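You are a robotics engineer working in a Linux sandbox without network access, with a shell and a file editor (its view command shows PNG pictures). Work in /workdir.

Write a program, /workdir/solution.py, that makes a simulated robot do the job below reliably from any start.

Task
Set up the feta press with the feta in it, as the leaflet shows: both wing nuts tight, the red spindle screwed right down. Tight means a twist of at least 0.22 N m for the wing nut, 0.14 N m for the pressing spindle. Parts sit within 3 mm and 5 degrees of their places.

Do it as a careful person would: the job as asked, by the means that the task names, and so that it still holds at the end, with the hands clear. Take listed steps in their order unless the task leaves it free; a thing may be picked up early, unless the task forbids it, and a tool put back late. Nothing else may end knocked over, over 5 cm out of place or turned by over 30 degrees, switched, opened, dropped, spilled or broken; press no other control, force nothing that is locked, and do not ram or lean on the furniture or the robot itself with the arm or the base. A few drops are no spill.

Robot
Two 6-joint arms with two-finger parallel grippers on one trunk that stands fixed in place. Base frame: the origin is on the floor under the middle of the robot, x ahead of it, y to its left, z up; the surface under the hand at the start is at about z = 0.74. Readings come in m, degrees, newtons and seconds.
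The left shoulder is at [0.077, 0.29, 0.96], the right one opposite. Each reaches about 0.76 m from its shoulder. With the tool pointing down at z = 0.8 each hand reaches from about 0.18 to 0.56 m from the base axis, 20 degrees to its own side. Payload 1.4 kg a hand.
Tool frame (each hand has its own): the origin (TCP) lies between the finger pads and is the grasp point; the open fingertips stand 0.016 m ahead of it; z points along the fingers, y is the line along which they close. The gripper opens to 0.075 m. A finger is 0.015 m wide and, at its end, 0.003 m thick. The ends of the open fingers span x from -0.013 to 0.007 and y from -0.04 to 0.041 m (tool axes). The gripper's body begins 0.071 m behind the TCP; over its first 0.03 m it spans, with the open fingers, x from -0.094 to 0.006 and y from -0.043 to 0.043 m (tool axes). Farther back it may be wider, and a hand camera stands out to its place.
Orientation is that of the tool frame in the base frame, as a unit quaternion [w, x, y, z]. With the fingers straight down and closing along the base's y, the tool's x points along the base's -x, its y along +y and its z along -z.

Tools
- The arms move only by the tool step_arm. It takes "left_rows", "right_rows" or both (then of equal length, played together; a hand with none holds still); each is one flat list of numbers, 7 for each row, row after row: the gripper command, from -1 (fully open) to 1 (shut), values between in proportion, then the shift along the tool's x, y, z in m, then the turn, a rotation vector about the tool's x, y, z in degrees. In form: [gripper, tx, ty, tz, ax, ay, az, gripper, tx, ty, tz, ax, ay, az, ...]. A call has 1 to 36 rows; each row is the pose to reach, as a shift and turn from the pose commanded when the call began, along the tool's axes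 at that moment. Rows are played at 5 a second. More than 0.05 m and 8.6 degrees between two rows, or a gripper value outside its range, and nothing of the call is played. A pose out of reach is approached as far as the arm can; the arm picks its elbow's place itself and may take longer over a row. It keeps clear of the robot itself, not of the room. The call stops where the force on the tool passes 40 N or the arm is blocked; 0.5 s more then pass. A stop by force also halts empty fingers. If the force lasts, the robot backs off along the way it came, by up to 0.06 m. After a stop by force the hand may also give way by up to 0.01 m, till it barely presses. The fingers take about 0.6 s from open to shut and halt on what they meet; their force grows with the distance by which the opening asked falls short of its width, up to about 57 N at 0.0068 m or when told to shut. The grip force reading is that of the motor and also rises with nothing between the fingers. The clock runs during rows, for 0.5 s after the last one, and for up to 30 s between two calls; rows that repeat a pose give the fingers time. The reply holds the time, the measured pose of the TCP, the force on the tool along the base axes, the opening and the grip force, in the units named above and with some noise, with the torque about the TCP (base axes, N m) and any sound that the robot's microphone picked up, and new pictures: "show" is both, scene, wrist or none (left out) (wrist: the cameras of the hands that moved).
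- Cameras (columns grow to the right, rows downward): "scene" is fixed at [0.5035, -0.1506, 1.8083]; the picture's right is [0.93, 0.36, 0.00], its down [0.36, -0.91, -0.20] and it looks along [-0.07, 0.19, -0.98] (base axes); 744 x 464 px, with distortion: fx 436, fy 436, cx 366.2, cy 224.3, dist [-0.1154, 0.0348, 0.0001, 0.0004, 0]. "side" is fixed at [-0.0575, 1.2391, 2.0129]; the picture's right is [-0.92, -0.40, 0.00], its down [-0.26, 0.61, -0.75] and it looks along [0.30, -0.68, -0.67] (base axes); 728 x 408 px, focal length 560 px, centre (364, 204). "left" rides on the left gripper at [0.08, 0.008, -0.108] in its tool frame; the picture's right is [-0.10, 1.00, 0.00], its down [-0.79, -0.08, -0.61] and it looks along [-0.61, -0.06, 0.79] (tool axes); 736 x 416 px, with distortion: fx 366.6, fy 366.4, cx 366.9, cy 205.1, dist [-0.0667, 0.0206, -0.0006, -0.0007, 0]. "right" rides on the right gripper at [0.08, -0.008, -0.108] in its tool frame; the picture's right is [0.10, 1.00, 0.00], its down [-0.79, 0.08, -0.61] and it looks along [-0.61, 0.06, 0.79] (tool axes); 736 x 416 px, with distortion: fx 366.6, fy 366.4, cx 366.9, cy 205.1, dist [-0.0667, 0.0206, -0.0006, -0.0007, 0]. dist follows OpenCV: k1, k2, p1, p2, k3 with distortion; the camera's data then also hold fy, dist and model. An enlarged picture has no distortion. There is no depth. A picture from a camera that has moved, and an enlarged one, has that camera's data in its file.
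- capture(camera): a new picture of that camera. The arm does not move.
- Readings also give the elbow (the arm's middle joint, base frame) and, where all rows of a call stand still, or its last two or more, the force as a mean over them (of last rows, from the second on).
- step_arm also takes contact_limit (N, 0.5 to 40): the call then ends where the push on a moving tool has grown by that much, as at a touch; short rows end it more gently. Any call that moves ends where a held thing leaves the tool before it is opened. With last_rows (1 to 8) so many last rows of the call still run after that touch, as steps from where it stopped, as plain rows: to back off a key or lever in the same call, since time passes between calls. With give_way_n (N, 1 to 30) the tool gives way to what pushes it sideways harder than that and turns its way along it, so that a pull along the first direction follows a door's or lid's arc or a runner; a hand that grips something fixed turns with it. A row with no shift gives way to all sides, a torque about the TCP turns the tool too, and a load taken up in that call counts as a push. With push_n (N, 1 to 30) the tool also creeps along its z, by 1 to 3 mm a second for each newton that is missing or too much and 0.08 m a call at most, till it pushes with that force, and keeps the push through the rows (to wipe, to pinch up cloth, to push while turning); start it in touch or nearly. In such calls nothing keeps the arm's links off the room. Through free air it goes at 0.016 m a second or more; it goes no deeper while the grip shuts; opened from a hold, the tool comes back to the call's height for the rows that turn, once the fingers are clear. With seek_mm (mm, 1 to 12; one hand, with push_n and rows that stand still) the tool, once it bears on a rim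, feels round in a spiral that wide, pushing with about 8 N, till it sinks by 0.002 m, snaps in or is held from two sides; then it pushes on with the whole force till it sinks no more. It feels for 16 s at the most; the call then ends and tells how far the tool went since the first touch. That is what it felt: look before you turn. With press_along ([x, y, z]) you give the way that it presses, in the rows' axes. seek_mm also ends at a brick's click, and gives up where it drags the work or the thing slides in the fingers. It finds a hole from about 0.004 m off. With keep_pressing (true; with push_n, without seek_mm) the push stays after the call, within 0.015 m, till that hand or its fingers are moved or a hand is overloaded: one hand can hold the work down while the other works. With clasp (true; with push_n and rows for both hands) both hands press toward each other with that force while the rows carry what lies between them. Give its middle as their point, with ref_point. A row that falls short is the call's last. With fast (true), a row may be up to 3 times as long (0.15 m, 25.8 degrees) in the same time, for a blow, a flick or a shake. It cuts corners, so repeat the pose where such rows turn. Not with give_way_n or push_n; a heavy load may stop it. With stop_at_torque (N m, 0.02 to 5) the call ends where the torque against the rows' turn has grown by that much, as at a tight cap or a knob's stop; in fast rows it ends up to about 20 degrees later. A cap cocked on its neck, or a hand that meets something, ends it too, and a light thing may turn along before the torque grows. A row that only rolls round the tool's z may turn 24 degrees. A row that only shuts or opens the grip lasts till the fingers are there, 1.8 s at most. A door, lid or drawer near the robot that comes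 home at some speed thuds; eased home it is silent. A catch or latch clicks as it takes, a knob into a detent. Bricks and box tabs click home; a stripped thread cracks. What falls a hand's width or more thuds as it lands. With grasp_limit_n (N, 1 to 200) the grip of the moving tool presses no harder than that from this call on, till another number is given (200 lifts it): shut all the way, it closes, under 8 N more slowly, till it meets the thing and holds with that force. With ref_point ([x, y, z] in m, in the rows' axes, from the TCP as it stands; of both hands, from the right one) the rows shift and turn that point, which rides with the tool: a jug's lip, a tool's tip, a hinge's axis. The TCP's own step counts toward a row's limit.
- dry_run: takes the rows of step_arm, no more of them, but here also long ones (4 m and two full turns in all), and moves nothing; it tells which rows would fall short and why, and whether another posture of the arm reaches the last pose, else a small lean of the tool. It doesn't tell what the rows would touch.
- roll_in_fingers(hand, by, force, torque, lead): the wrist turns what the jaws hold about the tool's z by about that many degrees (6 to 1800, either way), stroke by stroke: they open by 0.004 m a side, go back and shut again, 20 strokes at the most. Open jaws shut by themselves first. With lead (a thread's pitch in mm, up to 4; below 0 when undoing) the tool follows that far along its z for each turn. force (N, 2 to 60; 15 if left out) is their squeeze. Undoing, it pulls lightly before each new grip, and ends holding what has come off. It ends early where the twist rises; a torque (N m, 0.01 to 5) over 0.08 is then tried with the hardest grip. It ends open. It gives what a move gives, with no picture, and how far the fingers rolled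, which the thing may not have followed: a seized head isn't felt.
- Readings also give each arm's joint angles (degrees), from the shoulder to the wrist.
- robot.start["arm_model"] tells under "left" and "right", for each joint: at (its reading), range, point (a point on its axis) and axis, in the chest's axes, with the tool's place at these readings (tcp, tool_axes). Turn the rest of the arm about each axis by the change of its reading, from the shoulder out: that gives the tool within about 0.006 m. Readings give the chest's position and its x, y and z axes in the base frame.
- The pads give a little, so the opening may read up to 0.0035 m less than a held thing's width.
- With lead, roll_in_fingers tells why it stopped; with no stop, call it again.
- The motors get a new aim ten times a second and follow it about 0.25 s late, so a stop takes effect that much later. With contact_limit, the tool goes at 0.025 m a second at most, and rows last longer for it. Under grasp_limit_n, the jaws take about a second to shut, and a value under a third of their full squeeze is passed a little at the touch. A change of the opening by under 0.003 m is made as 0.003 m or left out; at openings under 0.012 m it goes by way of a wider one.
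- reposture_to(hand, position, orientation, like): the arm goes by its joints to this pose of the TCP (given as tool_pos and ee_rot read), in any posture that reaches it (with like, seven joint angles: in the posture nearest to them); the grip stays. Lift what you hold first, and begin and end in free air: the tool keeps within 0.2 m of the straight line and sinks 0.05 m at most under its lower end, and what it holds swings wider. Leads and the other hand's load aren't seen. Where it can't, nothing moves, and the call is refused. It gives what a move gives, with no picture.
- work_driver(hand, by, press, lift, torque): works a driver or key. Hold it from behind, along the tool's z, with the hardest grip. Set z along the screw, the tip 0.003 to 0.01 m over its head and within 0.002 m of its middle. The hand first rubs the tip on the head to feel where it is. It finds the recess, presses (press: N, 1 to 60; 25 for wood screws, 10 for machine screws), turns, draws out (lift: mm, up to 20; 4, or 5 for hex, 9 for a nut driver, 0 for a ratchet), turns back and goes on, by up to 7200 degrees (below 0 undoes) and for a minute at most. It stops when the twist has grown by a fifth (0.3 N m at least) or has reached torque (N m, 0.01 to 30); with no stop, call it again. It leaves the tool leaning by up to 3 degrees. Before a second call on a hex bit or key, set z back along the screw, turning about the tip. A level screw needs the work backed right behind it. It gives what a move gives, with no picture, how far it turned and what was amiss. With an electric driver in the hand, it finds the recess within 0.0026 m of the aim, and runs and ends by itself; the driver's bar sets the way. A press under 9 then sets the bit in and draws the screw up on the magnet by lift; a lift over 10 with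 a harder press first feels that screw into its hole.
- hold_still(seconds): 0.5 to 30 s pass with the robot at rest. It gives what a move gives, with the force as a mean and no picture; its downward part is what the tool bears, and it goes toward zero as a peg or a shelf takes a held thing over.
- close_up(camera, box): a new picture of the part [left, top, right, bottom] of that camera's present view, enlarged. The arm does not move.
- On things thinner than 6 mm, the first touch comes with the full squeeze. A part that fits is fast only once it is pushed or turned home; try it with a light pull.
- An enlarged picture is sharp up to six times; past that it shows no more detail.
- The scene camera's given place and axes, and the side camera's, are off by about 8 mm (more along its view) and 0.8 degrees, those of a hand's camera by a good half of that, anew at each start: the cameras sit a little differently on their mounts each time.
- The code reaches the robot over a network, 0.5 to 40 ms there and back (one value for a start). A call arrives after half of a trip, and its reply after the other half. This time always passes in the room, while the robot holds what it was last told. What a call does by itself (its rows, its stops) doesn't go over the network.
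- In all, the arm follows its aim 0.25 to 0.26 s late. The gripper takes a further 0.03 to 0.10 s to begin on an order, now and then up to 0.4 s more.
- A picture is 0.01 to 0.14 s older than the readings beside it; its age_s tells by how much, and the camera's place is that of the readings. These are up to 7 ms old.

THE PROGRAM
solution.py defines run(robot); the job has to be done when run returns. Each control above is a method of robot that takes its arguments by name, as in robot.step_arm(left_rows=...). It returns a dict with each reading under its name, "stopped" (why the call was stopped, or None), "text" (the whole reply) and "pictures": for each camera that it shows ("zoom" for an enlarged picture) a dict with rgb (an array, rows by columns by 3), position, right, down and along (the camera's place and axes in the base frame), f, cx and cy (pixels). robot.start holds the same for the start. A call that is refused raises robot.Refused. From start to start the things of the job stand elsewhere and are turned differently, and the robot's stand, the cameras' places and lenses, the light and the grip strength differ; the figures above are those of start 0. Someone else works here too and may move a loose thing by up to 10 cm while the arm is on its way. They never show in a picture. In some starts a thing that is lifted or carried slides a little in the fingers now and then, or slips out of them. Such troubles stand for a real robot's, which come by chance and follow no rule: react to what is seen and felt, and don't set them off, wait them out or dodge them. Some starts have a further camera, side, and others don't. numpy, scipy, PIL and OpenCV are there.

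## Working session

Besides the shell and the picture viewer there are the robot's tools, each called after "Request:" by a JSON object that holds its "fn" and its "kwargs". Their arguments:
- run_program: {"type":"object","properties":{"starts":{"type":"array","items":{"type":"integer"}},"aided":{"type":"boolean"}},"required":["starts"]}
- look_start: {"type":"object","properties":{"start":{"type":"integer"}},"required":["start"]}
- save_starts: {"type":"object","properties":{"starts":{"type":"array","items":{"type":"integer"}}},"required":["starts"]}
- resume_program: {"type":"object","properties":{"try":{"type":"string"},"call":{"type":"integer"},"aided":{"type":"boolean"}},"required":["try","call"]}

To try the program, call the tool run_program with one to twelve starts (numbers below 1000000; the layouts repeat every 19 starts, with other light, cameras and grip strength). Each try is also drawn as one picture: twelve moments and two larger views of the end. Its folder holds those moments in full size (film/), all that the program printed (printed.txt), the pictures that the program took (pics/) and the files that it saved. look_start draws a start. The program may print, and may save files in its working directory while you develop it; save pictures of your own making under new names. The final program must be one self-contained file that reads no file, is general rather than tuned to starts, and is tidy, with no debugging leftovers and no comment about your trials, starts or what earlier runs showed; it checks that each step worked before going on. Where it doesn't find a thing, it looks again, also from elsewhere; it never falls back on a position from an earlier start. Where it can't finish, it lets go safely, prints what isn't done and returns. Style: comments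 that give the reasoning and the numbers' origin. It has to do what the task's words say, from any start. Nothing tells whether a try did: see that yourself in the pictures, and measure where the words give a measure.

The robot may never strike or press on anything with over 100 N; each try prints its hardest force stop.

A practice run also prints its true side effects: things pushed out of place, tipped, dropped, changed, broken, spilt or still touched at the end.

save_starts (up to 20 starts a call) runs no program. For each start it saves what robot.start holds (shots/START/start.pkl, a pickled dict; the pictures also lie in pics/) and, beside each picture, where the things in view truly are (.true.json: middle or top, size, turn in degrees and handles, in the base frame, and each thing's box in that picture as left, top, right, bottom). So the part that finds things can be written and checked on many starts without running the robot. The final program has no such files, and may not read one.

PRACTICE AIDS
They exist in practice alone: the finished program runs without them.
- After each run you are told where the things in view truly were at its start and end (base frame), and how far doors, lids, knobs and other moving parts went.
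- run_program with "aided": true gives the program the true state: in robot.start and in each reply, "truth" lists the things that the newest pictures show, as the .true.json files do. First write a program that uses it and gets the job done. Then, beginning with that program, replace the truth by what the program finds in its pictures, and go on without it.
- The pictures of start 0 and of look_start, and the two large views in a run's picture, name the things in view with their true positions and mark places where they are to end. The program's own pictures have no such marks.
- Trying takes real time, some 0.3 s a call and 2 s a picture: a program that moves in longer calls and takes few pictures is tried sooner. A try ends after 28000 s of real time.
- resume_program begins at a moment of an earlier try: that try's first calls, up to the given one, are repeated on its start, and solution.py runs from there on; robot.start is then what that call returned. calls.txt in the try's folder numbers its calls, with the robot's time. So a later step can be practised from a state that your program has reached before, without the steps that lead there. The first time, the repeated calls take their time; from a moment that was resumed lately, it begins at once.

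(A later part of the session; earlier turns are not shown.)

```bash
cd /workdir; cat dev/src/p80*.py dev/src/p82*.py
```

```text
# --------------------------------------------------------------------------------------
# Taking and putting
# --------------------------------------------------------------------------------------
def in_fingers(arm, thing, mm, degrees):
    """A covariance of nudges of a thing, given about the TCP and along the tool's axes."""
    A = about(thing.T[:3, 3] - arm.T[:3, 3]) @ turned(arm.T[:3, :3])
    return A @ spread(mm, degrees) @ A.T


def misfit(thing, seat):
    """How far a thing lies from its seat: sideways, upward, and in degrees."""
    d = gap(seat.T, thing.T)
    turn = angle_between(seat.T[:3, 2], thing.T[:3, 2]) if thing.kind == "tube" else np.linalg.norm(d[3:]) / DEG
    return np.linalg.norm(d[:2]), d[2], turn


def stray(thing, T):
    """How far the worst of a thing's corners lies beside where it would be at T."""
    return np.linalg.norm((apply(thing.T, thing.shape.points) - apply(T, thing.shape.points))[:, :2], axis=1).max()


def sits(thing, seat):
    aside, above, turn = misfit(thing, seat)
    if thing.kind == "feta":  # too little of it shows in the mould to measure it, but lying flat it is 14 mm under the rim
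        return aside < seat.within and apply(inv(seat.T) @ thing.T, thing.shape.points)[:, 2].max() < seat.entry - 5 * MM
    return aside < seat.within and above < 2.5 * MM and turn < 4


def on_thread(thing):
    """Whether this is a nut that stands on a rod, or the spindle in its bush."""
    if thing.kind not in THREADS or getattr(thing.parent, "kind", None) != "base":
        return False
    x, y, z = thing.local[:3, 3]
    return np.hypot(abs(x) - ROD_X * (thing.kind == "nut"), y) < 3 * MM and z < THREADS[thing.kind].mouth + MM and thing.local[2, 2] > 0.99


# Where a part doesn't go in as aimed, it is tried once more, and then a little to each side.
ASIDES = np.vstack([0 * Z, 0 * Z, ring(1.8 * MM, 0, n=4)])
# Each of these has up to 2.5 mm of play on the one below; left to chance, that would add up to too much.
CENTRED = ("tray", "drain", "mould")
# These give way in the fingers, unfelt, where they meet a rim; so their way down is watched.
WATCHED = CENTRED + ("feta",)


class Hands(Surveyor):
    def look_at(self, arm, thing, *slacks, picture=None):
        """Measures the thing with the arm's camera, enlarged if it is small in the picture."""
        picture = picture or self.snap(arm)
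        self.get_bearings(arm, picture, thing)
        seen = self.measure(thing, picture, arm.camera, *slacks)
        points = apply(thing.T, thing.shape.points)
        if seen is not None and (np.ptp(picture.project(apply(inv(arm.camera.T), points)), axis=0) < 0.45 * picture.size).all():
            seen = self.measure(thing, self.enlarged(picture, arm.camera, points), arm.camera, *([] if seen else slacks)) or seen
        return seen

    def inspect(self, thing):
        """A close look, from the hand on its side."""
        arm = self.world.arms["left" if thing.T[1, 3] > 0 else "right"]
        self.travel(arm, self.viewpoint(arm, apply(thing.T, thing.shape.middle), 0.24))
        if not self.look_at(arm, thing, spread(2, 2), PUSHED + spread(4, 5)):
            raise Lost(thing)

    def approach(self, arm, thing, grasp, width):
        """Brings the open fingers round the thing, looking again as they get near."""
        def tool(back):
            return moved(thing.T @ grasp, back=back)

        def room(by):
            return way_in(Relief(self.world, self.world.group(thing)), tool(0)[None], opened(width, by))[0]

        def look():
            picture = self.snap(arm)
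            if base in (thing, thing.parent):
                self.check_press(picture, arm.camera, thing if thing.parent else None)
            slacks = (STILL, SCREWED) if on_thread(thing) else (NUDGED, PUSHED + spread(0, 4))
            if thing is not base and not self.look_at(arm, thing, *slacks, picture=picture):
                raise Lost(thing)
            if room(NARROW) > 3 * MM or leeway(arm.aim(tool(0))) < -2:
                raise Trouble(f"the {thing.kind} lies otherwise than planned")

        base, above = self.world.base, moved(tool(BACK_OFF), up=35 * MM)
        self.travel(arm, moved(above, up=max(Relief(self.world).gripper_lack(above[None], arm.width)[0], 0)))
        look()
        self.jaws(arm, opened(width, NARROW if room(WIDE) > 0 else WIDE), grasp_limit_n=200)  # a limit would slow them
        self.steer(arm, tool(25 * MM), 1.5 * MM)
        look()
        self.steer(arm, tool(20 * MM))
        if self.feel(arm, tool(0), 5) and np.linalg.norm(gap(arm.T, tool(0))[:3]) > 2.5 * MM:
            self.move(arm, tool(BACK_OFF))
            raise Trouble(f"the fingers met something on their way to the {thing.kind}")
        self.steer(arm, tool(0))

    def grip(self, arm, thing, width, force):
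        """The pads give, so the opening may read 3.5 mm less than the width."""
        self.jaws(arm, 0, grasp_limit_n=force)
        if not max(width - 5 * MM, 0.4 * MM) < arm.width < width + 3 * MM:
            self.let_go(arm, width)
            raise Trouble(f"the fingers missed the {thing.kind}")

    def take(self, arm, thing, grasp, width, lift=LIFT):
        thing.tried.append(grasp)
        self.approach(arm, thing, grasp, width)
        if thing.kind == "nut":
            if thing.T[2, 2] < 0.5:  # it has rolled onto a wing, which only tips on the ground can catch
                self.feel(arm, moved(arm.T, up=-7 * MM), 3)
            self.grip(arm, thing, width, 7)  # slowly at first: a wing that slips at speed would flick it away
        self.grip(arm, thing, width, SQUEEZE.get(thing.kind, 60))
        # The pads have centred the thing and set it square between them.
        off = gap(np.eye(4), inv(arm.T) @ thing.T @ grasp) * [1, 0, 1, 0, 1, 0]
        self.world.reset(thing, arm.T @ nudge(np.eye(4), off) @ inv(grasp), in_fingers(arm, thing, (0.8, 0.5, 0.8), (1, 1.5, 1)), arm)
        arm.held, arm.pinch = thing, arm.width
        self.move(arm, moved(arm.T, up=lift))
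        self.check_hold(arm)

    def check_hold(self, arm, picture=None):
        """Measures how the load sits in the fingers, where it may have slid or turned."""
        thing = arm.held
        firm, slid = in_fingers(arm, thing, 0.3, 0.4), in_fingers(arm, thing, (4, 1, 4), (8 if thing.kind == "nut" else 3, 12, 3))
        if not self.look_at(arm, thing, firm, slid, picture=picture):
            raise Lost(thing, "isn't in the fingers as it was")

    def let_go(self, arm, width):
        """Opens the jaws no wider than needed, and backs off."""
        arm.held = None
        self.jaws(arm, opened(width, NARROW))
        self.move(arm, moved(arm.T, back=BACK_OFF))

    def lower(self, arm, by, limit):
        """Straight down by so much, or to a touch; tells whether it touched."""
        return self.move(arm, moved(arm.T, up=-by), contact_limit=limit)

    def seek(self, arm):
        """Feels round for the way down, for a load that bears on a rim."""
        self.play(arm, [arm.read] * 2, push_n=4, seek_mm=4, press_along=[float(v) for v in -arm.read[2, :3]])

    def hover(self, arm, seat):
        """Carries the load to just above where it enters its seat."""
        def tool(up):
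            return moved(seat.T @ inv(arm.held.local), up=up)

        self.travel(arm, self.lookout(arm, tool(seat.clear)) if seat.on else tool(seat.clear))
        self.check_aim(arm, seat)
        if min(leeway(arm.aim(tool(up))) for up in (0, seat.entry + HOVER)) < -2:
            raise Trouble(f"the place of the {arm.held.kind} is out of reach")
        if np.linalg.norm(gap(arm.T, tool(0))[:2]) > 8 * MM:
            self.travel(arm, tool(seat.clear))
            self.check_aim(arm, seat)
        if np.linalg.norm(gap(arm.T, tool(0))[:2]) > 12 * MM:
            raise Trouble(f"the place of the {arm.held.kind} isn't to be reached from above")

    def check_aim(self, arm, seat):
        picture = self.snap(arm)
        if seat.on:
            self.check_press(picture, arm.camera)
        self.check_hold(arm, picture)

    def line_up(self, arm, seat, up, aside=0 * Z):
        """Steers and looks till the load is seen to hang true, so high above its seat. The readings alone
        won't do: after each move the hand is up to 2 mm from where they say."""
        for k in range(4):
            self.steer(arm, shifted(seat.T @ inv(arm.held.local), aside + up * Z), 0.5 * MM)
            self.check_aim(arm, seat)
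            if stray(arm.held, shifted(seat.T, aside)) < (1 + k / 4) * MM:
                break

    def drop_height(self, arm, seat, spare=0.0):
        """How far above its seat the load has to be let go, for the fingers to have room."""
        tool = seat.T @ inv(arm.held.local)
        return np.clip(way_in(Relief(self.world), tool[None], opened(arm.pinch, NARROW))[0] + spare, 0, seat.fall)

    def set_down(self, arm, seat):
        """Puts the load on the table."""
        fall = self.drop_height(arm, seat)
        self.steer(arm, moved(seat.T @ inv(arm.held.local), up=fall + 4 * MM), 2 * MM)
        self.lower(arm, misfit(arm.held, seat)[1] - max(fall, 0.5 * MM), 3)

    def stir(self, thing):
        """Putting this in may have shifted the parts that lie loose on the base."""
        for rider in self.world.all(*CENTRED, "plate"):
            if rider.parent is self.world.base and thing.kind in WATCHED + ("plate",):
                self.world.loosen(rider, spread((0.8, 0.8, 0), (0, 0, 0.4)))

    def sink(self, arm, seat, height):
        """Lowers the load to this height above its seat; tells whether it has got there."""
        thing, beyond = arm.held, 0 if height else 1.5 * MM
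        soft, watched = thing.kind == "feta", thing.kind in WATCHED

        def left():
            return misfit(thing, seat)[1] - height

        def on_rim():
            return abs(misfit(thing, seat)[1] - seat.entry) < 3.5 * MM

        self.lower(arm, left() + beyond, 3 if soft else 4)
        if on_rim() and not watched:
            self.seek(arm)
        if left() > 2.5 * MM and not on_rim():  # friction, in the guides or in the joints
            self.lower(arm, left() + beyond, 4 if soft else 8)
        self.stir(thing)
        if watched:
            self.check_aim(arm, seat)
        return left() < (4 if soft else 2.5) * MM and (not watched or misfit(thing, seat)[2] < (2 if soft else 3))

    def insert(self, arm, seat):
        """Lowers the load into its seat on the press, or as near as the fingers can follow it. The feta is
        checked once it is just inside, and let go high: fingertips that open under the rim would shift the mould."""
        world, thing, soft = self.world, arm.held, arm.held.kind == "feta"
        fall = self.drop_height(arm, seat, 5 * MM * soft)
        for aside in ASIDES:
            self.line_up(arm, seat, seat.entry + HOVER, aside)
            if all(self.sink(arm, seat, height) for height in [seat.entry - 9 * MM] * soft + [fall]):
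                break
            above = misfit(thing, seat)[1]
            if above < seat.entry - 6 * MM and thing.kind not in WATCHED:  # it found the way in, but jammed: next time straight from there
                world.loosen(world.base, spread((1.5, 1.5, 0), (0, 0, 0.3)))
                world.tie(thing, seat.on, seat.T, spread((0.6, 0.6, 1000), 90))
            self.move(arm, moved(arm.T, up=max(seat.entry + 2 * HOVER - above, HOVER)))
            self.check_aim(arm, seat)
        else:
            raise Trouble(f"the {thing.kind} doesn't go down into its place")
        if thing.kind in CENTRED and stray(thing, seat.T) > 1.2 * MM:
            self.move(arm, moved(arm.T, up=2.5 * MM))
            self.line_up(arm, seat, fall + 1.5 * MM)

    def release(self, arm, seat):
        """Lets go, and looks where the load has come to rest."""
        world, thing = self.world, arm.held
        if seat.on:
            self.stir(thing)
            world.reset(thing, seat.T, spread(3, 2) if thing.kind == "feta" else spread((1, 1, 0.5), (0.4, 0.4, 1)), world.base)
        else:
            ends = shifted(seat.ends, gap(seat.T, thing.T)[:3] * [1, 1, 0])
            world.attach(thing, None, spread((1.5, 1.5, 1), (1, 1, 3)))
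            thing.local = ends
        self.let_go(arm, arm.pinch)
        picture = self.snap(arm)
        if seat.on:
            self.check_press(picture, arm.camera, thing)
        if self.look_at(arm, thing, STILL, spread(6, 14 if thing.kind in ("nut", "feta") else 6), picture=picture) is False:  # those may roll
            raise Lost(thing, "isn't where it was put")
        thing.tried.pop()

    def fetch(self, thing, seats):
        """Brings a thing above one of the seats, with new grips on the way if need be. Returns the arm and that seat."""
        known = []
        for _ in range(10):
            leg = next_leg(self.world, thing, seats, known)
            if leg is None and not isinstance(thing.parent, Arm):
                self.inspect(thing)
                leg = next_leg(self.world, thing, seats)
            if leg is None:
                raise Lost(thing, "can't be brought to its place from where it seems to be")
            arm, grasp, width, seat = leg
            known = [] if seat in seats or arm.held else [seat]
            if not arm.held:
                self.take(arm, thing, grasp, width)
                continue
            self.hover(arm, seat)
            if seat in seats:
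                return arm, seat
            self.set_down(arm, seat)
            self.release(arm, seat)
        raise Trouble(f"no grip on the {thing.kind} would do")

    def shed(self, arm):
        """Sets down whatever is in the fingers on a free place, feeling for the table."""
        thing = arm.held
        self.call("hold_still", seconds=2)  # after a slip, the fingers take their time to shut
        if arm.width > max(0.3 * arm.pinch, MM):
            arm.pinch = 0.0
            seats = free_seats(self.world, Relief(self.world), thing, [arm.T[:3, 3]], 100)
            costs = [strain(arm, (seat.T @ inv(thing.local))[None], 60 * MM)[0] for seat in seats]
            if np.isfinite(costs).any():
                self.travel(arm, moved(seats[np.argmin(costs)].T @ inv(thing.local), up=60 * MM))
            self.feel(arm, moved(arm.T, up=TABLE - arm.T[2, 3]), 4)
        self.world.attach(thing, None, STILL)
        lack = Relief(self.world, [thing]).lack(apply(thing.T, thing.shape.cloud), 0)
        thing.local = shifted(thing.T, min(lack, 0) * Z)  # as if fallen straight down
        self.let_go(arm, OPEN)


# --------------------------------------------------------------------------------------
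# Dragging the base within reach
# --------------------------------------------------------------------------------------
# A hand can give a nut half a turn up to 0.44 m from its swing axis, and with a slight lean up to 0.475 m.
EASY_REACH, FULL_REACH = 0.42, 0.46
SKID = 0.11  # torque over force of the base's friction, in m, as its turn under a sideways pull shows
LEGS, STEPS = 2, 6  # a pull has two straight legs, since a thing led by one point can't go sideways at once
FOOTPRINT = np.array([x + 1j * y for x in np.linspace(-110, 110, 9) for y in np.linspace(-62.5, 62.5, 5) if abs(x) > 100 or abs(y) > 60]) * MM


def flat(T):
    """Place and heading on the table, each as a complex number."""
    return complex(*T[:2, 3]), unit(T[:2, 0]) @ [1, 1j]


def stretch(place, heading):
    """How far the less handy of the rods is from the swing axis nearer to it."""
    return np.max([np.min([abs(place + side * ROD_X * heading - complex(*hip[:2])) for hip in HIP.values()], 0) for side in (1, -1)], 0)


def trail(T, side, pulls):
    """Places and headings that the base goes through, for each row of pulls on one of its rods."""
    place, heading = flat(T)
    rod, heading, track = place + side * ROD_X * heading, np.full(len(pulls), heading), []
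    for step in np.repeat(pulls / STEPS, STEPS, axis=1).T:
        rod = rod + step
        heading = heading * np.exp(1j * side * ROD_X * (step / heading).imag / (SKID ** 2 + ROD_X ** 2))
        track.append([rod - side * ROD_X * heading, heading])
    return np.transpose(track, (1, 2, 0))


def best_pull(world, relief, side):
    """The cost and the base's poses of the shortest pull that brings both rods well within reach. The base
    keeps 10 mm from the boards and overhangs the table by 20 mm at most."""
    free = (relief.height < TABLE + 3 * MM).astype("u1")
    room = relief.CELL * (cv2.distanceTransform(free, cv2.DIST_L2, 5) - cv2.distanceTransform(1 - free, cv2.DIST_L2, 5))

    def crowding(places, headings):
        outline = places[..., None] + headings[..., None] * FOOTPRINT
        gaps = np.minimum(room.take(relief.cells(np.stack([outline.real, outline.imag], -1))) - 10 * MM, outline.real - world.edge + 20 * MM)
        return np.maximum(-gaps.min(-1), 0)

    rng, T = np.random.default_rng(), world.base.T
    now, pulls = crowding(*np.array(flat(T))[:, None]), np.zeros((1, LEGS))
    for scatter in (0.08, 0.03, 0.01):
        pulls = pulls[rng.integers(len(pulls), size=4000)] + scatter * rng.normal(size=(4000, LEGS, 2)) @ [1, 1j]
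        places, headings = trail(T, side, pulls)
        crowded, turned_by = crowding(places, headings), np.angle(headings[:, -1] / flat(T)[1])
        costs = ((np.maximum(stretch(places[:, -1], headings[:, -1]) - EASY_REACH, 0) / 0.015) ** 2 + np.abs(pulls).sum(1) / 0.1 + (turned_by / (30 * DEG)) ** 2
                 + (np.maximum(crowded.max(1) - now, 0) / (4 * MM)) ** 2 + crowded[:, -1] / (10 * MM))
        best, pulls = costs.argmin(), pulls[np.argsort(costs)[:40]]
    return costs[best], [pose((p.real, p.imag, T[2, 3]), rot(Z, np.angle(h) / DEG)) for p, h in zip(places[best], headings[best])]


def plan_drag(world):
    """The arm, grasp and width, and the base's poses, for the best pull, or for as much of it as one grip can do.
    The fingers take a rod, or the tube on it, low enough for the press not to tip."""
    base, *riders = group = world.group(world.base)
    relief, plans = Relief(world, group), []
    cloud = np.vstack([base.shape.cloud] + [apply(t.local, t.shape.cloud) for t in riders])
    for side in (1, -1):
        cost, poses = best_pull(world, relief, side)
        grasps, widths, _ = (column[side * grasps_of("base")[0][:, 0, 3] > 0] for column in grasps_of("base"))
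        if any(t.kind == "tube" and side * t.local[0, 3] > 0 for t in riders):
            widths = np.full(len(grasps), PINCHES["tube"][0][2] * MM)
        for arm in world.arms.values():
            if not arm.held:
                costs = np.maximum.accumulate([take_costs(arm, relief, T @ grasps, widths, cost) for T in [base.T] + poses[1::2]])
                plans += [(costs[n, k] + 0.6 * (len(poses) - 2 * n), arm, grasps[k], widths[k], poses[:2 * n]) for n, k in np.argwhere(np.isfinite(costs)) if n > 1]
    for _, arm, grasp, width, poses in sorted(plans, key=lambda plan: plan[0]):
        if all(clears(moved(grasp, back=back), width + WIDE, cloud, 2 * MM) for back in (0, BACK_OFF / 2, BACK_OFF)):
            return arm, grasp, width, poses
    raise Trouble("no hand can take hold of the base")


class Hauler(Hands):
    def drag(self):
        world, base = self.world, self.world.base
        arm, grasp, width, poses = plan_drag(world)
        planned = base.T
        if stretch(*flat(poses[-1])) > stretch(*flat(planned)) - 4 * MM and len(poses) == LEGS * STEPS:
            return  # it stands as well as it can
        self.approach(arm, base, grasp, width)
        if np.linalg.norm(gap(planned, base.T) * [1, 1, 0, 0, 0, 0.1]) > 8 * MM:
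            self.move(arm, moved(arm.T, back=BACK_OFF))
            return
        self.grip(arm, base, width, SQUEEZE["base"])
        wound = np.zeros(6)  # the soft arm trails its command by up to 30 mm, and would spring on when it lets go
        for T in poses:
            if self.move(arm, T @ grasp, contact_limit=20) not in (None, SHORT):
                wound *= 0
                break
            wound += gap(arm.read, arm.asked)
        self.play(arm, [nudge(arm.read, -wound)] * 2)
        rod = about(T[:3, 3] - (T @ grasp)[:3, 3])
        world.reset(base, shifted(T, gap(T @ grasp, arm.T)[:3] * [1, 1, 0]), rod @ spread((3, 3, 0.15), (0.08, 0.08, 8)) @ rod.T)
        self.let_go(arm, width + NARROW)
        self.look_over_press(arm)

    def look_over_press(self, arm, roll=0, skip=None):
        self.travel(arm, self.viewpoint(arm, apply(self.world.base.T, 50 * MM * Z), 0.3, roll))
        picture = self.snap(arm)
        self.check_press(picture, arm.camera, skip)
        return picture

    def bring_within_reach(self):
        for _ in range(4):
            if stretch(*flat(self.world.base.T)) < FULL_REACH:
                break
            self.drag()
```

```bash
cd /workdir; cat dev/src/p85*.py dev/src/p90*.py
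```

```text
# --------------------------------------------------------------------------------------
# Screwing
# --------------------------------------------------------------------------------------
class Thread:
    """In mm: pitch; the height on the base at which the part meets its thread, and at which it is down;
    the height and width of the pinch on it. first, period: the turns (degrees) of the fingers round it
    at which they fit. torque: where to stop (N m). slant: the most that the tool may lean as it is set on."""

    def __init__(self, pitch, mouth, home, pinch, width, first, period, torque, slant):
        self.pitch, self.mouth, self.home, self.width = np.array([pitch, mouth, home, width]) * MM
        self.torque, self.slant = torque, slant
        # The wrist lies 44 mm beside the fingers. Leaning towards the camera brings it over the thread, which saves reach.
        turns = [rot(Z, yaw) @ DOWN @ rot(Y, -lean) for yaw in range(first, first + 360, period) for lean in (0, 8, 16)]
        self.grasps = np.array([pose(pinch * MM * Z - 11 * MM * R[:, 2], R) for R in turns])


# The torques are half as much again as asked for, and short of the 0.55 N m that turn the whole press.
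# A nut's hub creeps in the pads till a wing bears on a finger, 16 degrees on; half of that is given ahead.
THREADS = {"nut": Thread(1.25, 134, 124.8, 9.5, 17, -8, 180, 0.33, 35), "spindle": Thread(4, 124.8, 104, 56, 42.3, 0, 60, 0.22, 62)}
CLEAR_OF_WINGS = 0.06  # the opening for turning back round a nut (42 mm) or the knob (47 mm)
NOTCH = 6  # degrees a row; the torque stop acts 0.25 s late, by when this adds 0.1 N m


def screwed(centre, degrees, sink=0.0):
    """A clockwise turn, as seen from above, about the vertical through centre."""
    return pose(centre - sink * Z, rot(Z, -degrees)) @ pose(-centre)


def arcs(arm, centre, tools, margin=4):
    """By how many degrees the arm can screw on from each tool pose; below zero, it can't get there."""
    free = leeway(arm.aims(np.array([screwed(centre, NOTCH * k) @ tools for k in range(35)]))) > margin
    return NOTCH * (np.cumprod(free, 0).sum(0) - 1)


class Fitter(Hauler):
    def turn(self, arm, centre, T, angles, pitch=0.0, **options):
        """Leads the tool through T, screwed on by each of the angles."""
        readings = [forward(arm.hand, arm.aim(screwed(centre, a, pitch * a / 360) @ T))[0] for a in angles]
        return self.play(arm, readings + readings[-1:], **options)

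    def stroke(self, arm, thing, side, **options):
        """Screws the held part on as far as the arm goes, and lets go of it. Tells whether it has met the torque."""
        world, thread = self.world, THREADS[thing.kind]
        centre = apply(world.base.T, np.array([side * ROD_X, 0, thread.mouth]))
        angles = np.arange(NOTCH, max(arcs(arm, centre, arm.T[None], margin=0)[0], NOTCH) + 1, NOTCH)
        clear = Relief(world).gripper_lack(np.array([screwed(centre, a) @ arm.T for a in angles]), CLEAR_OF_WINGS) < MARGINS[0]
        stopped = self.turn(arm, centre, arm.T, angles[:max(np.cumprod(clear).sum(), 1)], thread.pitch, **options)
        on_base = inv(world.base.T) @ thing.T
        world.reset(thing, world.base.T @ pose((side * ROD_X, 0, on_base[2, 3]), rot(Z, yaw_of(on_base))), spread((0.2, 0.2, 1), (0.3, 0.3, 4)), world.base)
        world.loosen(world.base, NUDGED)
        arm.held = None
        self.jaws(arm, CLEAR_OF_WINGS)
        return "torque" in (stopped or "")

    def start_thread(self, thing, side):
        """Sets the part on its thread and gives it a first turn under a light push."""
        thread, relief = THREADS[thing.kind], Relief(self.world, [thing])

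        def suits(arm, seat, grasps):
            arc = np.zeros(len(grasps))
            upright = -grasps[:, 2, 2] > np.cos(thread.slant * DEG)
            arc[upright] = arcs(arm, seat.T[:3, 3], seat.T @ grasps[upright])
            for a in (35, 70):
                k = np.flatnonzero(arc >= 70)
                arc[k] *= relief.gripper_lack(screwed(seat.T[:3, 3], a) @ seat.T @ grasps[k], CLEAR_OF_WINGS) < 0
            return np.where(arc >= 70, (np.maximum(180 - arc, 0) / 90) ** 2, np.inf)

        seats = [Seat(self.world.base, pose((side * ROD_X, 0, thread.mouth), rot(Z, yaw)), suits=suits) for yaw in range(0, 360, 15)]
        arm, seat = self.fetch(thing, seats)

        def entered(sought):
            """The thread's tapered start takes it in by 2.5 mm. What has felt round and is still in the middle is in, too."""
            aside, above, _ = misfit(thing, seat)
            return above < -1.3 * MM or (sought and aside < 1.3 * MM and above < 1.3 * MM)

        for aside in ASIDES:
            self.line_up(arm, seat, HOVER, aside)
            self.feel(arm, moved(arm.T, up=-misfit(thing, seat)[1] - 11 * MM), 4)
            sought = not entered(False)
            if sought:
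                self.seek(arm)
            self.check_aim(arm, seat)
            if entered(sought):
                break
            self.move(arm, moved(arm.T, up=HOVER))
        else:
            raise Trouble(f"the {thing.kind} doesn't find its thread")
        self.world.tie(thing, self.world.base, seat.T, spread((1, 1, 1000), 90))
        self.stroke(arm, thing, side, push_n=3)
        self.move(arm, moved(arm.T, back=BACK_OFF))

    def next_grip(self, thing, busy):
        """The arm and grasp that allow the longest stroke; the busy arm and an upright tool are preferred."""
        thread = THREADS[thing.kind]
        tools = thing.T @ thread.grasps
        clear = Relief(self.world, [thing]).gripper_lack(tools, CLEAR_OF_WINGS) < MARGINS[0]
        arc = np.array([arcs(arm, thing.T[:3, 3], tools) for arm in self.arms]) * clear
        worth = np.minimum(arc, 190) - 500 * (1 + thread.grasps[:, 2, 2]) + 60 * np.array([[arm is busy] for arm in self.arms])
        arm, k = np.unravel_index(np.where(arc >= 2 * NOTCH, worth, -np.inf).argmax(), arc.shape)
        if arc[arm, k] < 2 * NOTCH:
            raise Trouble(f"the {thing.kind} is out of reach for turning")
        return self.arms[arm], thread.grasps[k]

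    def screw_down(self, thing, side):
        """Turns the part stroke by stroke, till it has met the torque in two strokes running."""
        thread, busy, stops = THREADS[thing.kind], None, 0
        for _ in range(int((thread.mouth - thread.home) / thread.pitch * 3) + 8):
            arm, grasp = self.next_grip(thing, busy)
            if arm is busy:
                T = thing.T @ grasp
                back = wrap(yaw_of(T[:, 1:]) - yaw_of(arm.T[:, 1:]) - 100) + 100
                self.turn(arm, thing.T[:3, 3], T, [*np.linspace(back, 0, int(abs(back) / 15) + 2), 0, 0], fast=True)  # and time to settle
                self.find_in_place(arm, thing)
                self.steer(arm, thing.T @ grasp)
            else:
                if busy:
                    self.move(busy, moved(busy.T, back=BACK_OFF))
                self.approach(arm, thing, grasp, CLEAR_OF_WINGS - WIDE)
            busy, height = arm, thing.local[2, 3]
            self.grip(arm, thing, thread.width, 60)
            self.world.attach(thing, arm, STILL)
            push = {"push_n": 3} if height > thread.mouth - 4.5 * MM else {}  # the thread may not have caught yet
            stops = stops + 1 if self.stroke(arm, thing, side, stop_at_torque=thread.torque, **push) else 0
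            if stops == 2:
                break
        self.move(arm, moved(arm.T, back=BACK_OFF))
        self.find_in_place(arm, thing)
        high = thing.local[2, 3] - thread.home
        if stops < 2 or high > 2.5 * MM:
            raise Trouble(f"the {thing.kind} is {high / MM:.0f} mm from down and {'stuck' if stops else 'not tight'}")

    def find_in_place(self, arm, thing):
        """Measures a part on its thread, which may not have followed the fingers all the way."""
        picture = self.snap(arm)
        self.check_press(picture, arm.camera, thing)
        if not self.look_at(arm, thing, STILL, SCREWED, picture=picture):
            raise Lost(thing, "isn't on its thread")


# --------------------------------------------------------------------------------------
# The job
# --------------------------------------------------------------------------------------
# In the leaflet's order. For each kind, in mm: what guides it, its height on that, how far above that
# its guides begin, from how high it may be let go, and how far off the base's middle it may end.
STACK = {"tray": ("base", 25, 5.7, 2, 2.3), "drain": ("base", 28, 14.6, 5, 2), "mould": ("base", 34, 21.5, 2, 2),
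         "feta": ("mould", 0, 55, 36, 12), "plate": ("mould", 40.3, 14.7, 2, 3), "tube": ("base", 25, 109, 10, 3), "bar": ("base", 111, 23, 3, 3)}


STEPS_OF_LEAFLET = [("tray", 0), ("drain", 0), ("mould", 0), ("feta", 0), ("plate", 0), ("tube", 1), ("tube", -1), ("bar", 0),
                    ("nut", 1), ("nut", -1), ("spindle", 0)]  # with the side, for what goes on a rod


class Job(Fitter):
    def __init__(self, robot):
        super().__init__(robot)
        self.undone, self.loose = list(STEPS_OF_LEAFLET), []

    def seats_for(self, thing, side):
        guide, *sizes = STACK[thing.kind]
        height, entry, fall, within = np.array(sizes) * MM
        return [Seat(self.world.all(guide)[0], pose((side * ROD_X, 0, height), rot(Z, yaw)), entry, fall, within)
                for yaw in range(0, 360, 30 if side else 180)]

    def stack(self, thing, side):
        seats = self.seats_for(thing, side)
        seat = next((seat for seat in seats if thing.parent is self.world.base and sits(thing, seat)), None)
        if seat is None:
            arm, seat = self.fetch(thing, seats)
            self.insert(arm, seat)
            self.release(arm, seat)
        if not sits(thing, seat):
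            aside, above, turn = misfit(thing, seat)
            raise Trouble(f"the {thing.kind} sits {aside / MM:.1f} mm aside, {above / MM:.1f} mm high and {turn:.1f} degrees askew")
        if thing.kind == "feta":
            self.world.reset(thing, seat.T, spread(1, 1), self.world.base)

    def mount(self, thing, side):
        if thing not in self.world.things:
            self.find_again(thing)
        self.bring_within_reach()
        if thing.kind in STACK:
            return self.stack(thing, side)
        if not on_thread(thing):
            self.start_thread(thing, side)
        self.screw_down(thing, side)

    def centre_mould(self):
        """The feta and the plate may have pushed the mould aside on their way in, and with their own play in it
        would then be 3 mm off. They follow it back."""
        mould = self.world.all("mould")[0]
        seat = min(self.seats_for(mould, 0), key=lambda seat: stray(mould, seat.T))
        for _ in range(3):
            leg = misfit(mould, seat)[0] > 1.3 * MM and next_leg(self.world, mould, [seat])
            if not leg:
                break
            arm, grasp, width, _ = leg
            if not arm.held:
                self.take(arm, mould, grasp, width, lift=3 * MM)
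            self.stir(mould)
            self.line_up(arm, seat, 1.5 * MM)
            self.release(arm, seat)

    def over_press(self, thing):
        """Whether this is a part that is believed to be on the base."""
        base = self.world.base
        at = apply(inv(base.T) @ thing.T, thing.shape.middle)
        return thing is not base and thing in self.world.things and (np.abs(at[:2]) < base.shape.points.max(0)[:2]).all()

    def find_on_press(self, thing):
        """Looks from two sides whether the thing is on the press: dropped into its place, where it was believed
        to be, or anywhere."""
        world, base, (kind, side) = self.world, self.world.base, self.undone[0]
        arm = min((arm for arm in self.arms if not arm.held), key=lambda arm: np.linalg.norm(HIP[arm.hand] - base.T[:3, 3]))
        guesses = [(inv(base.T) @ thing.T, spread(10, 12))] * int(self.over_press(thing))
        if guesses and thing.kind == kind in STACK:
            seat = min(self.seats_for(thing, side), key=lambda seat: stray(thing, seat.T))
            guesses.insert(0, (inv(base.T) @ seat.T, spread(6, 14 if kind == "feta" else 3)))
        for roll in (-60, 60):
            picture, (x, y) = self.look_over_press(arm, roll, thing), base.T[:2, 3]
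            for guess, slack in guesses:
                world.reset(thing, base.T @ guess, spread(1, 2), base)
                if self.look_at(arm, thing, STILL, slack, picture=picture):
                    return True
            if self.discover(thing, picture, arm.camera, (x - 0.14, x + 0.14, y - 0.14, y + 0.14), on=base):
                return True
        return False

    def find_again(self, thing, wary=False):
        """Finds a lost thing. What has moved it may have moved others as well. wary: the scene camera may have
        mistaken something for it, so only a close look counts."""
        world, near = self.world, thing.T[:3, 3]
        if self.over_press(thing) and self.find_on_press(thing):
            return
        picture = self.take_stock(thing)
        if not ((not wary and self.discover(thing, picture, world.scene)) or self.search(thing, near)
                or (thing is not world.base and self.find_on_press(thing))):
            raise Lost(thing, "isn't to be found")

    def recover(self, trouble, again):
        """again: whether the last tries have failed too; then a load is put down, to be taken anew."""
        lost = getattr(trouble, "thing", None)
        for arm in self.arms:
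            if arm.held and (arm.held is lost or again):
                self.shed(arm)
        if isinstance(trouble, Blocked):
            self.take_stock()
        if lost:
            self.find_again(lost, again)

    def persist(self, step, *arguments, tries=15):
        """Runs a step till it works, putting right between the tries what can be put right."""
        trouble = None
        for k in range(tries):
            try:
                if trouble:
                    self.recover(trouble, k % 3 == 0)
                return step(*arguments)
            except Trouble as error:
                trouble = error
        raise trouble

    def prepare(self):
        self.loose = [thing for thing in self.persist(self.survey, tries=2) if thing is not self.world.base]
        for arm in self.arms:
            self.persist(self.calibrate, arm)
        for thing in self.loose:  # what hasn't been seen yet may stand in the fingers' way
            if thing not in self.world.things:
                self.persist(self.search, thing, thing.T[:3, 3])
        for spindle in self.world.all("spindle"):
            if not self.world.all("holder"):
                self.persist(self.look_for, Thing(self.world, "holder", spindle.T, LYING), spindle.T[:3, 3])

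    def assemble(self):
        while self.undone:
            kind, side = self.undone[0]
            thing = max((t for t in self.loose if t.kind == kind), key=lambda t: t in self.world.things)
            self.persist(self.mount, thing, side)
            if kind == "plate":
                self.persist(self.centre_mould)
            self.loose.remove(thing)
            self.undone.pop(0)

    def stand_clear(self):
        for arm in self.arms:
            if arm.held:
                self.shed(arm)
        for arm in self.arms:
            self.park(arm)


def run(robot):
    job = Job(robot)
    try:
        job.prepare()
        job.assemble()
        print("The press is set up.")
    except Trouble as trouble:
        print(f"Stopped, since {trouble}. Not done: {', '.join(kind for kind, _ in job.undone)}.")
    try:
        job.persist(job.stand_clear, tries=3)
    except Trouble as trouble:
        print(f"The hands may not be clear, since {trouble}.")
```

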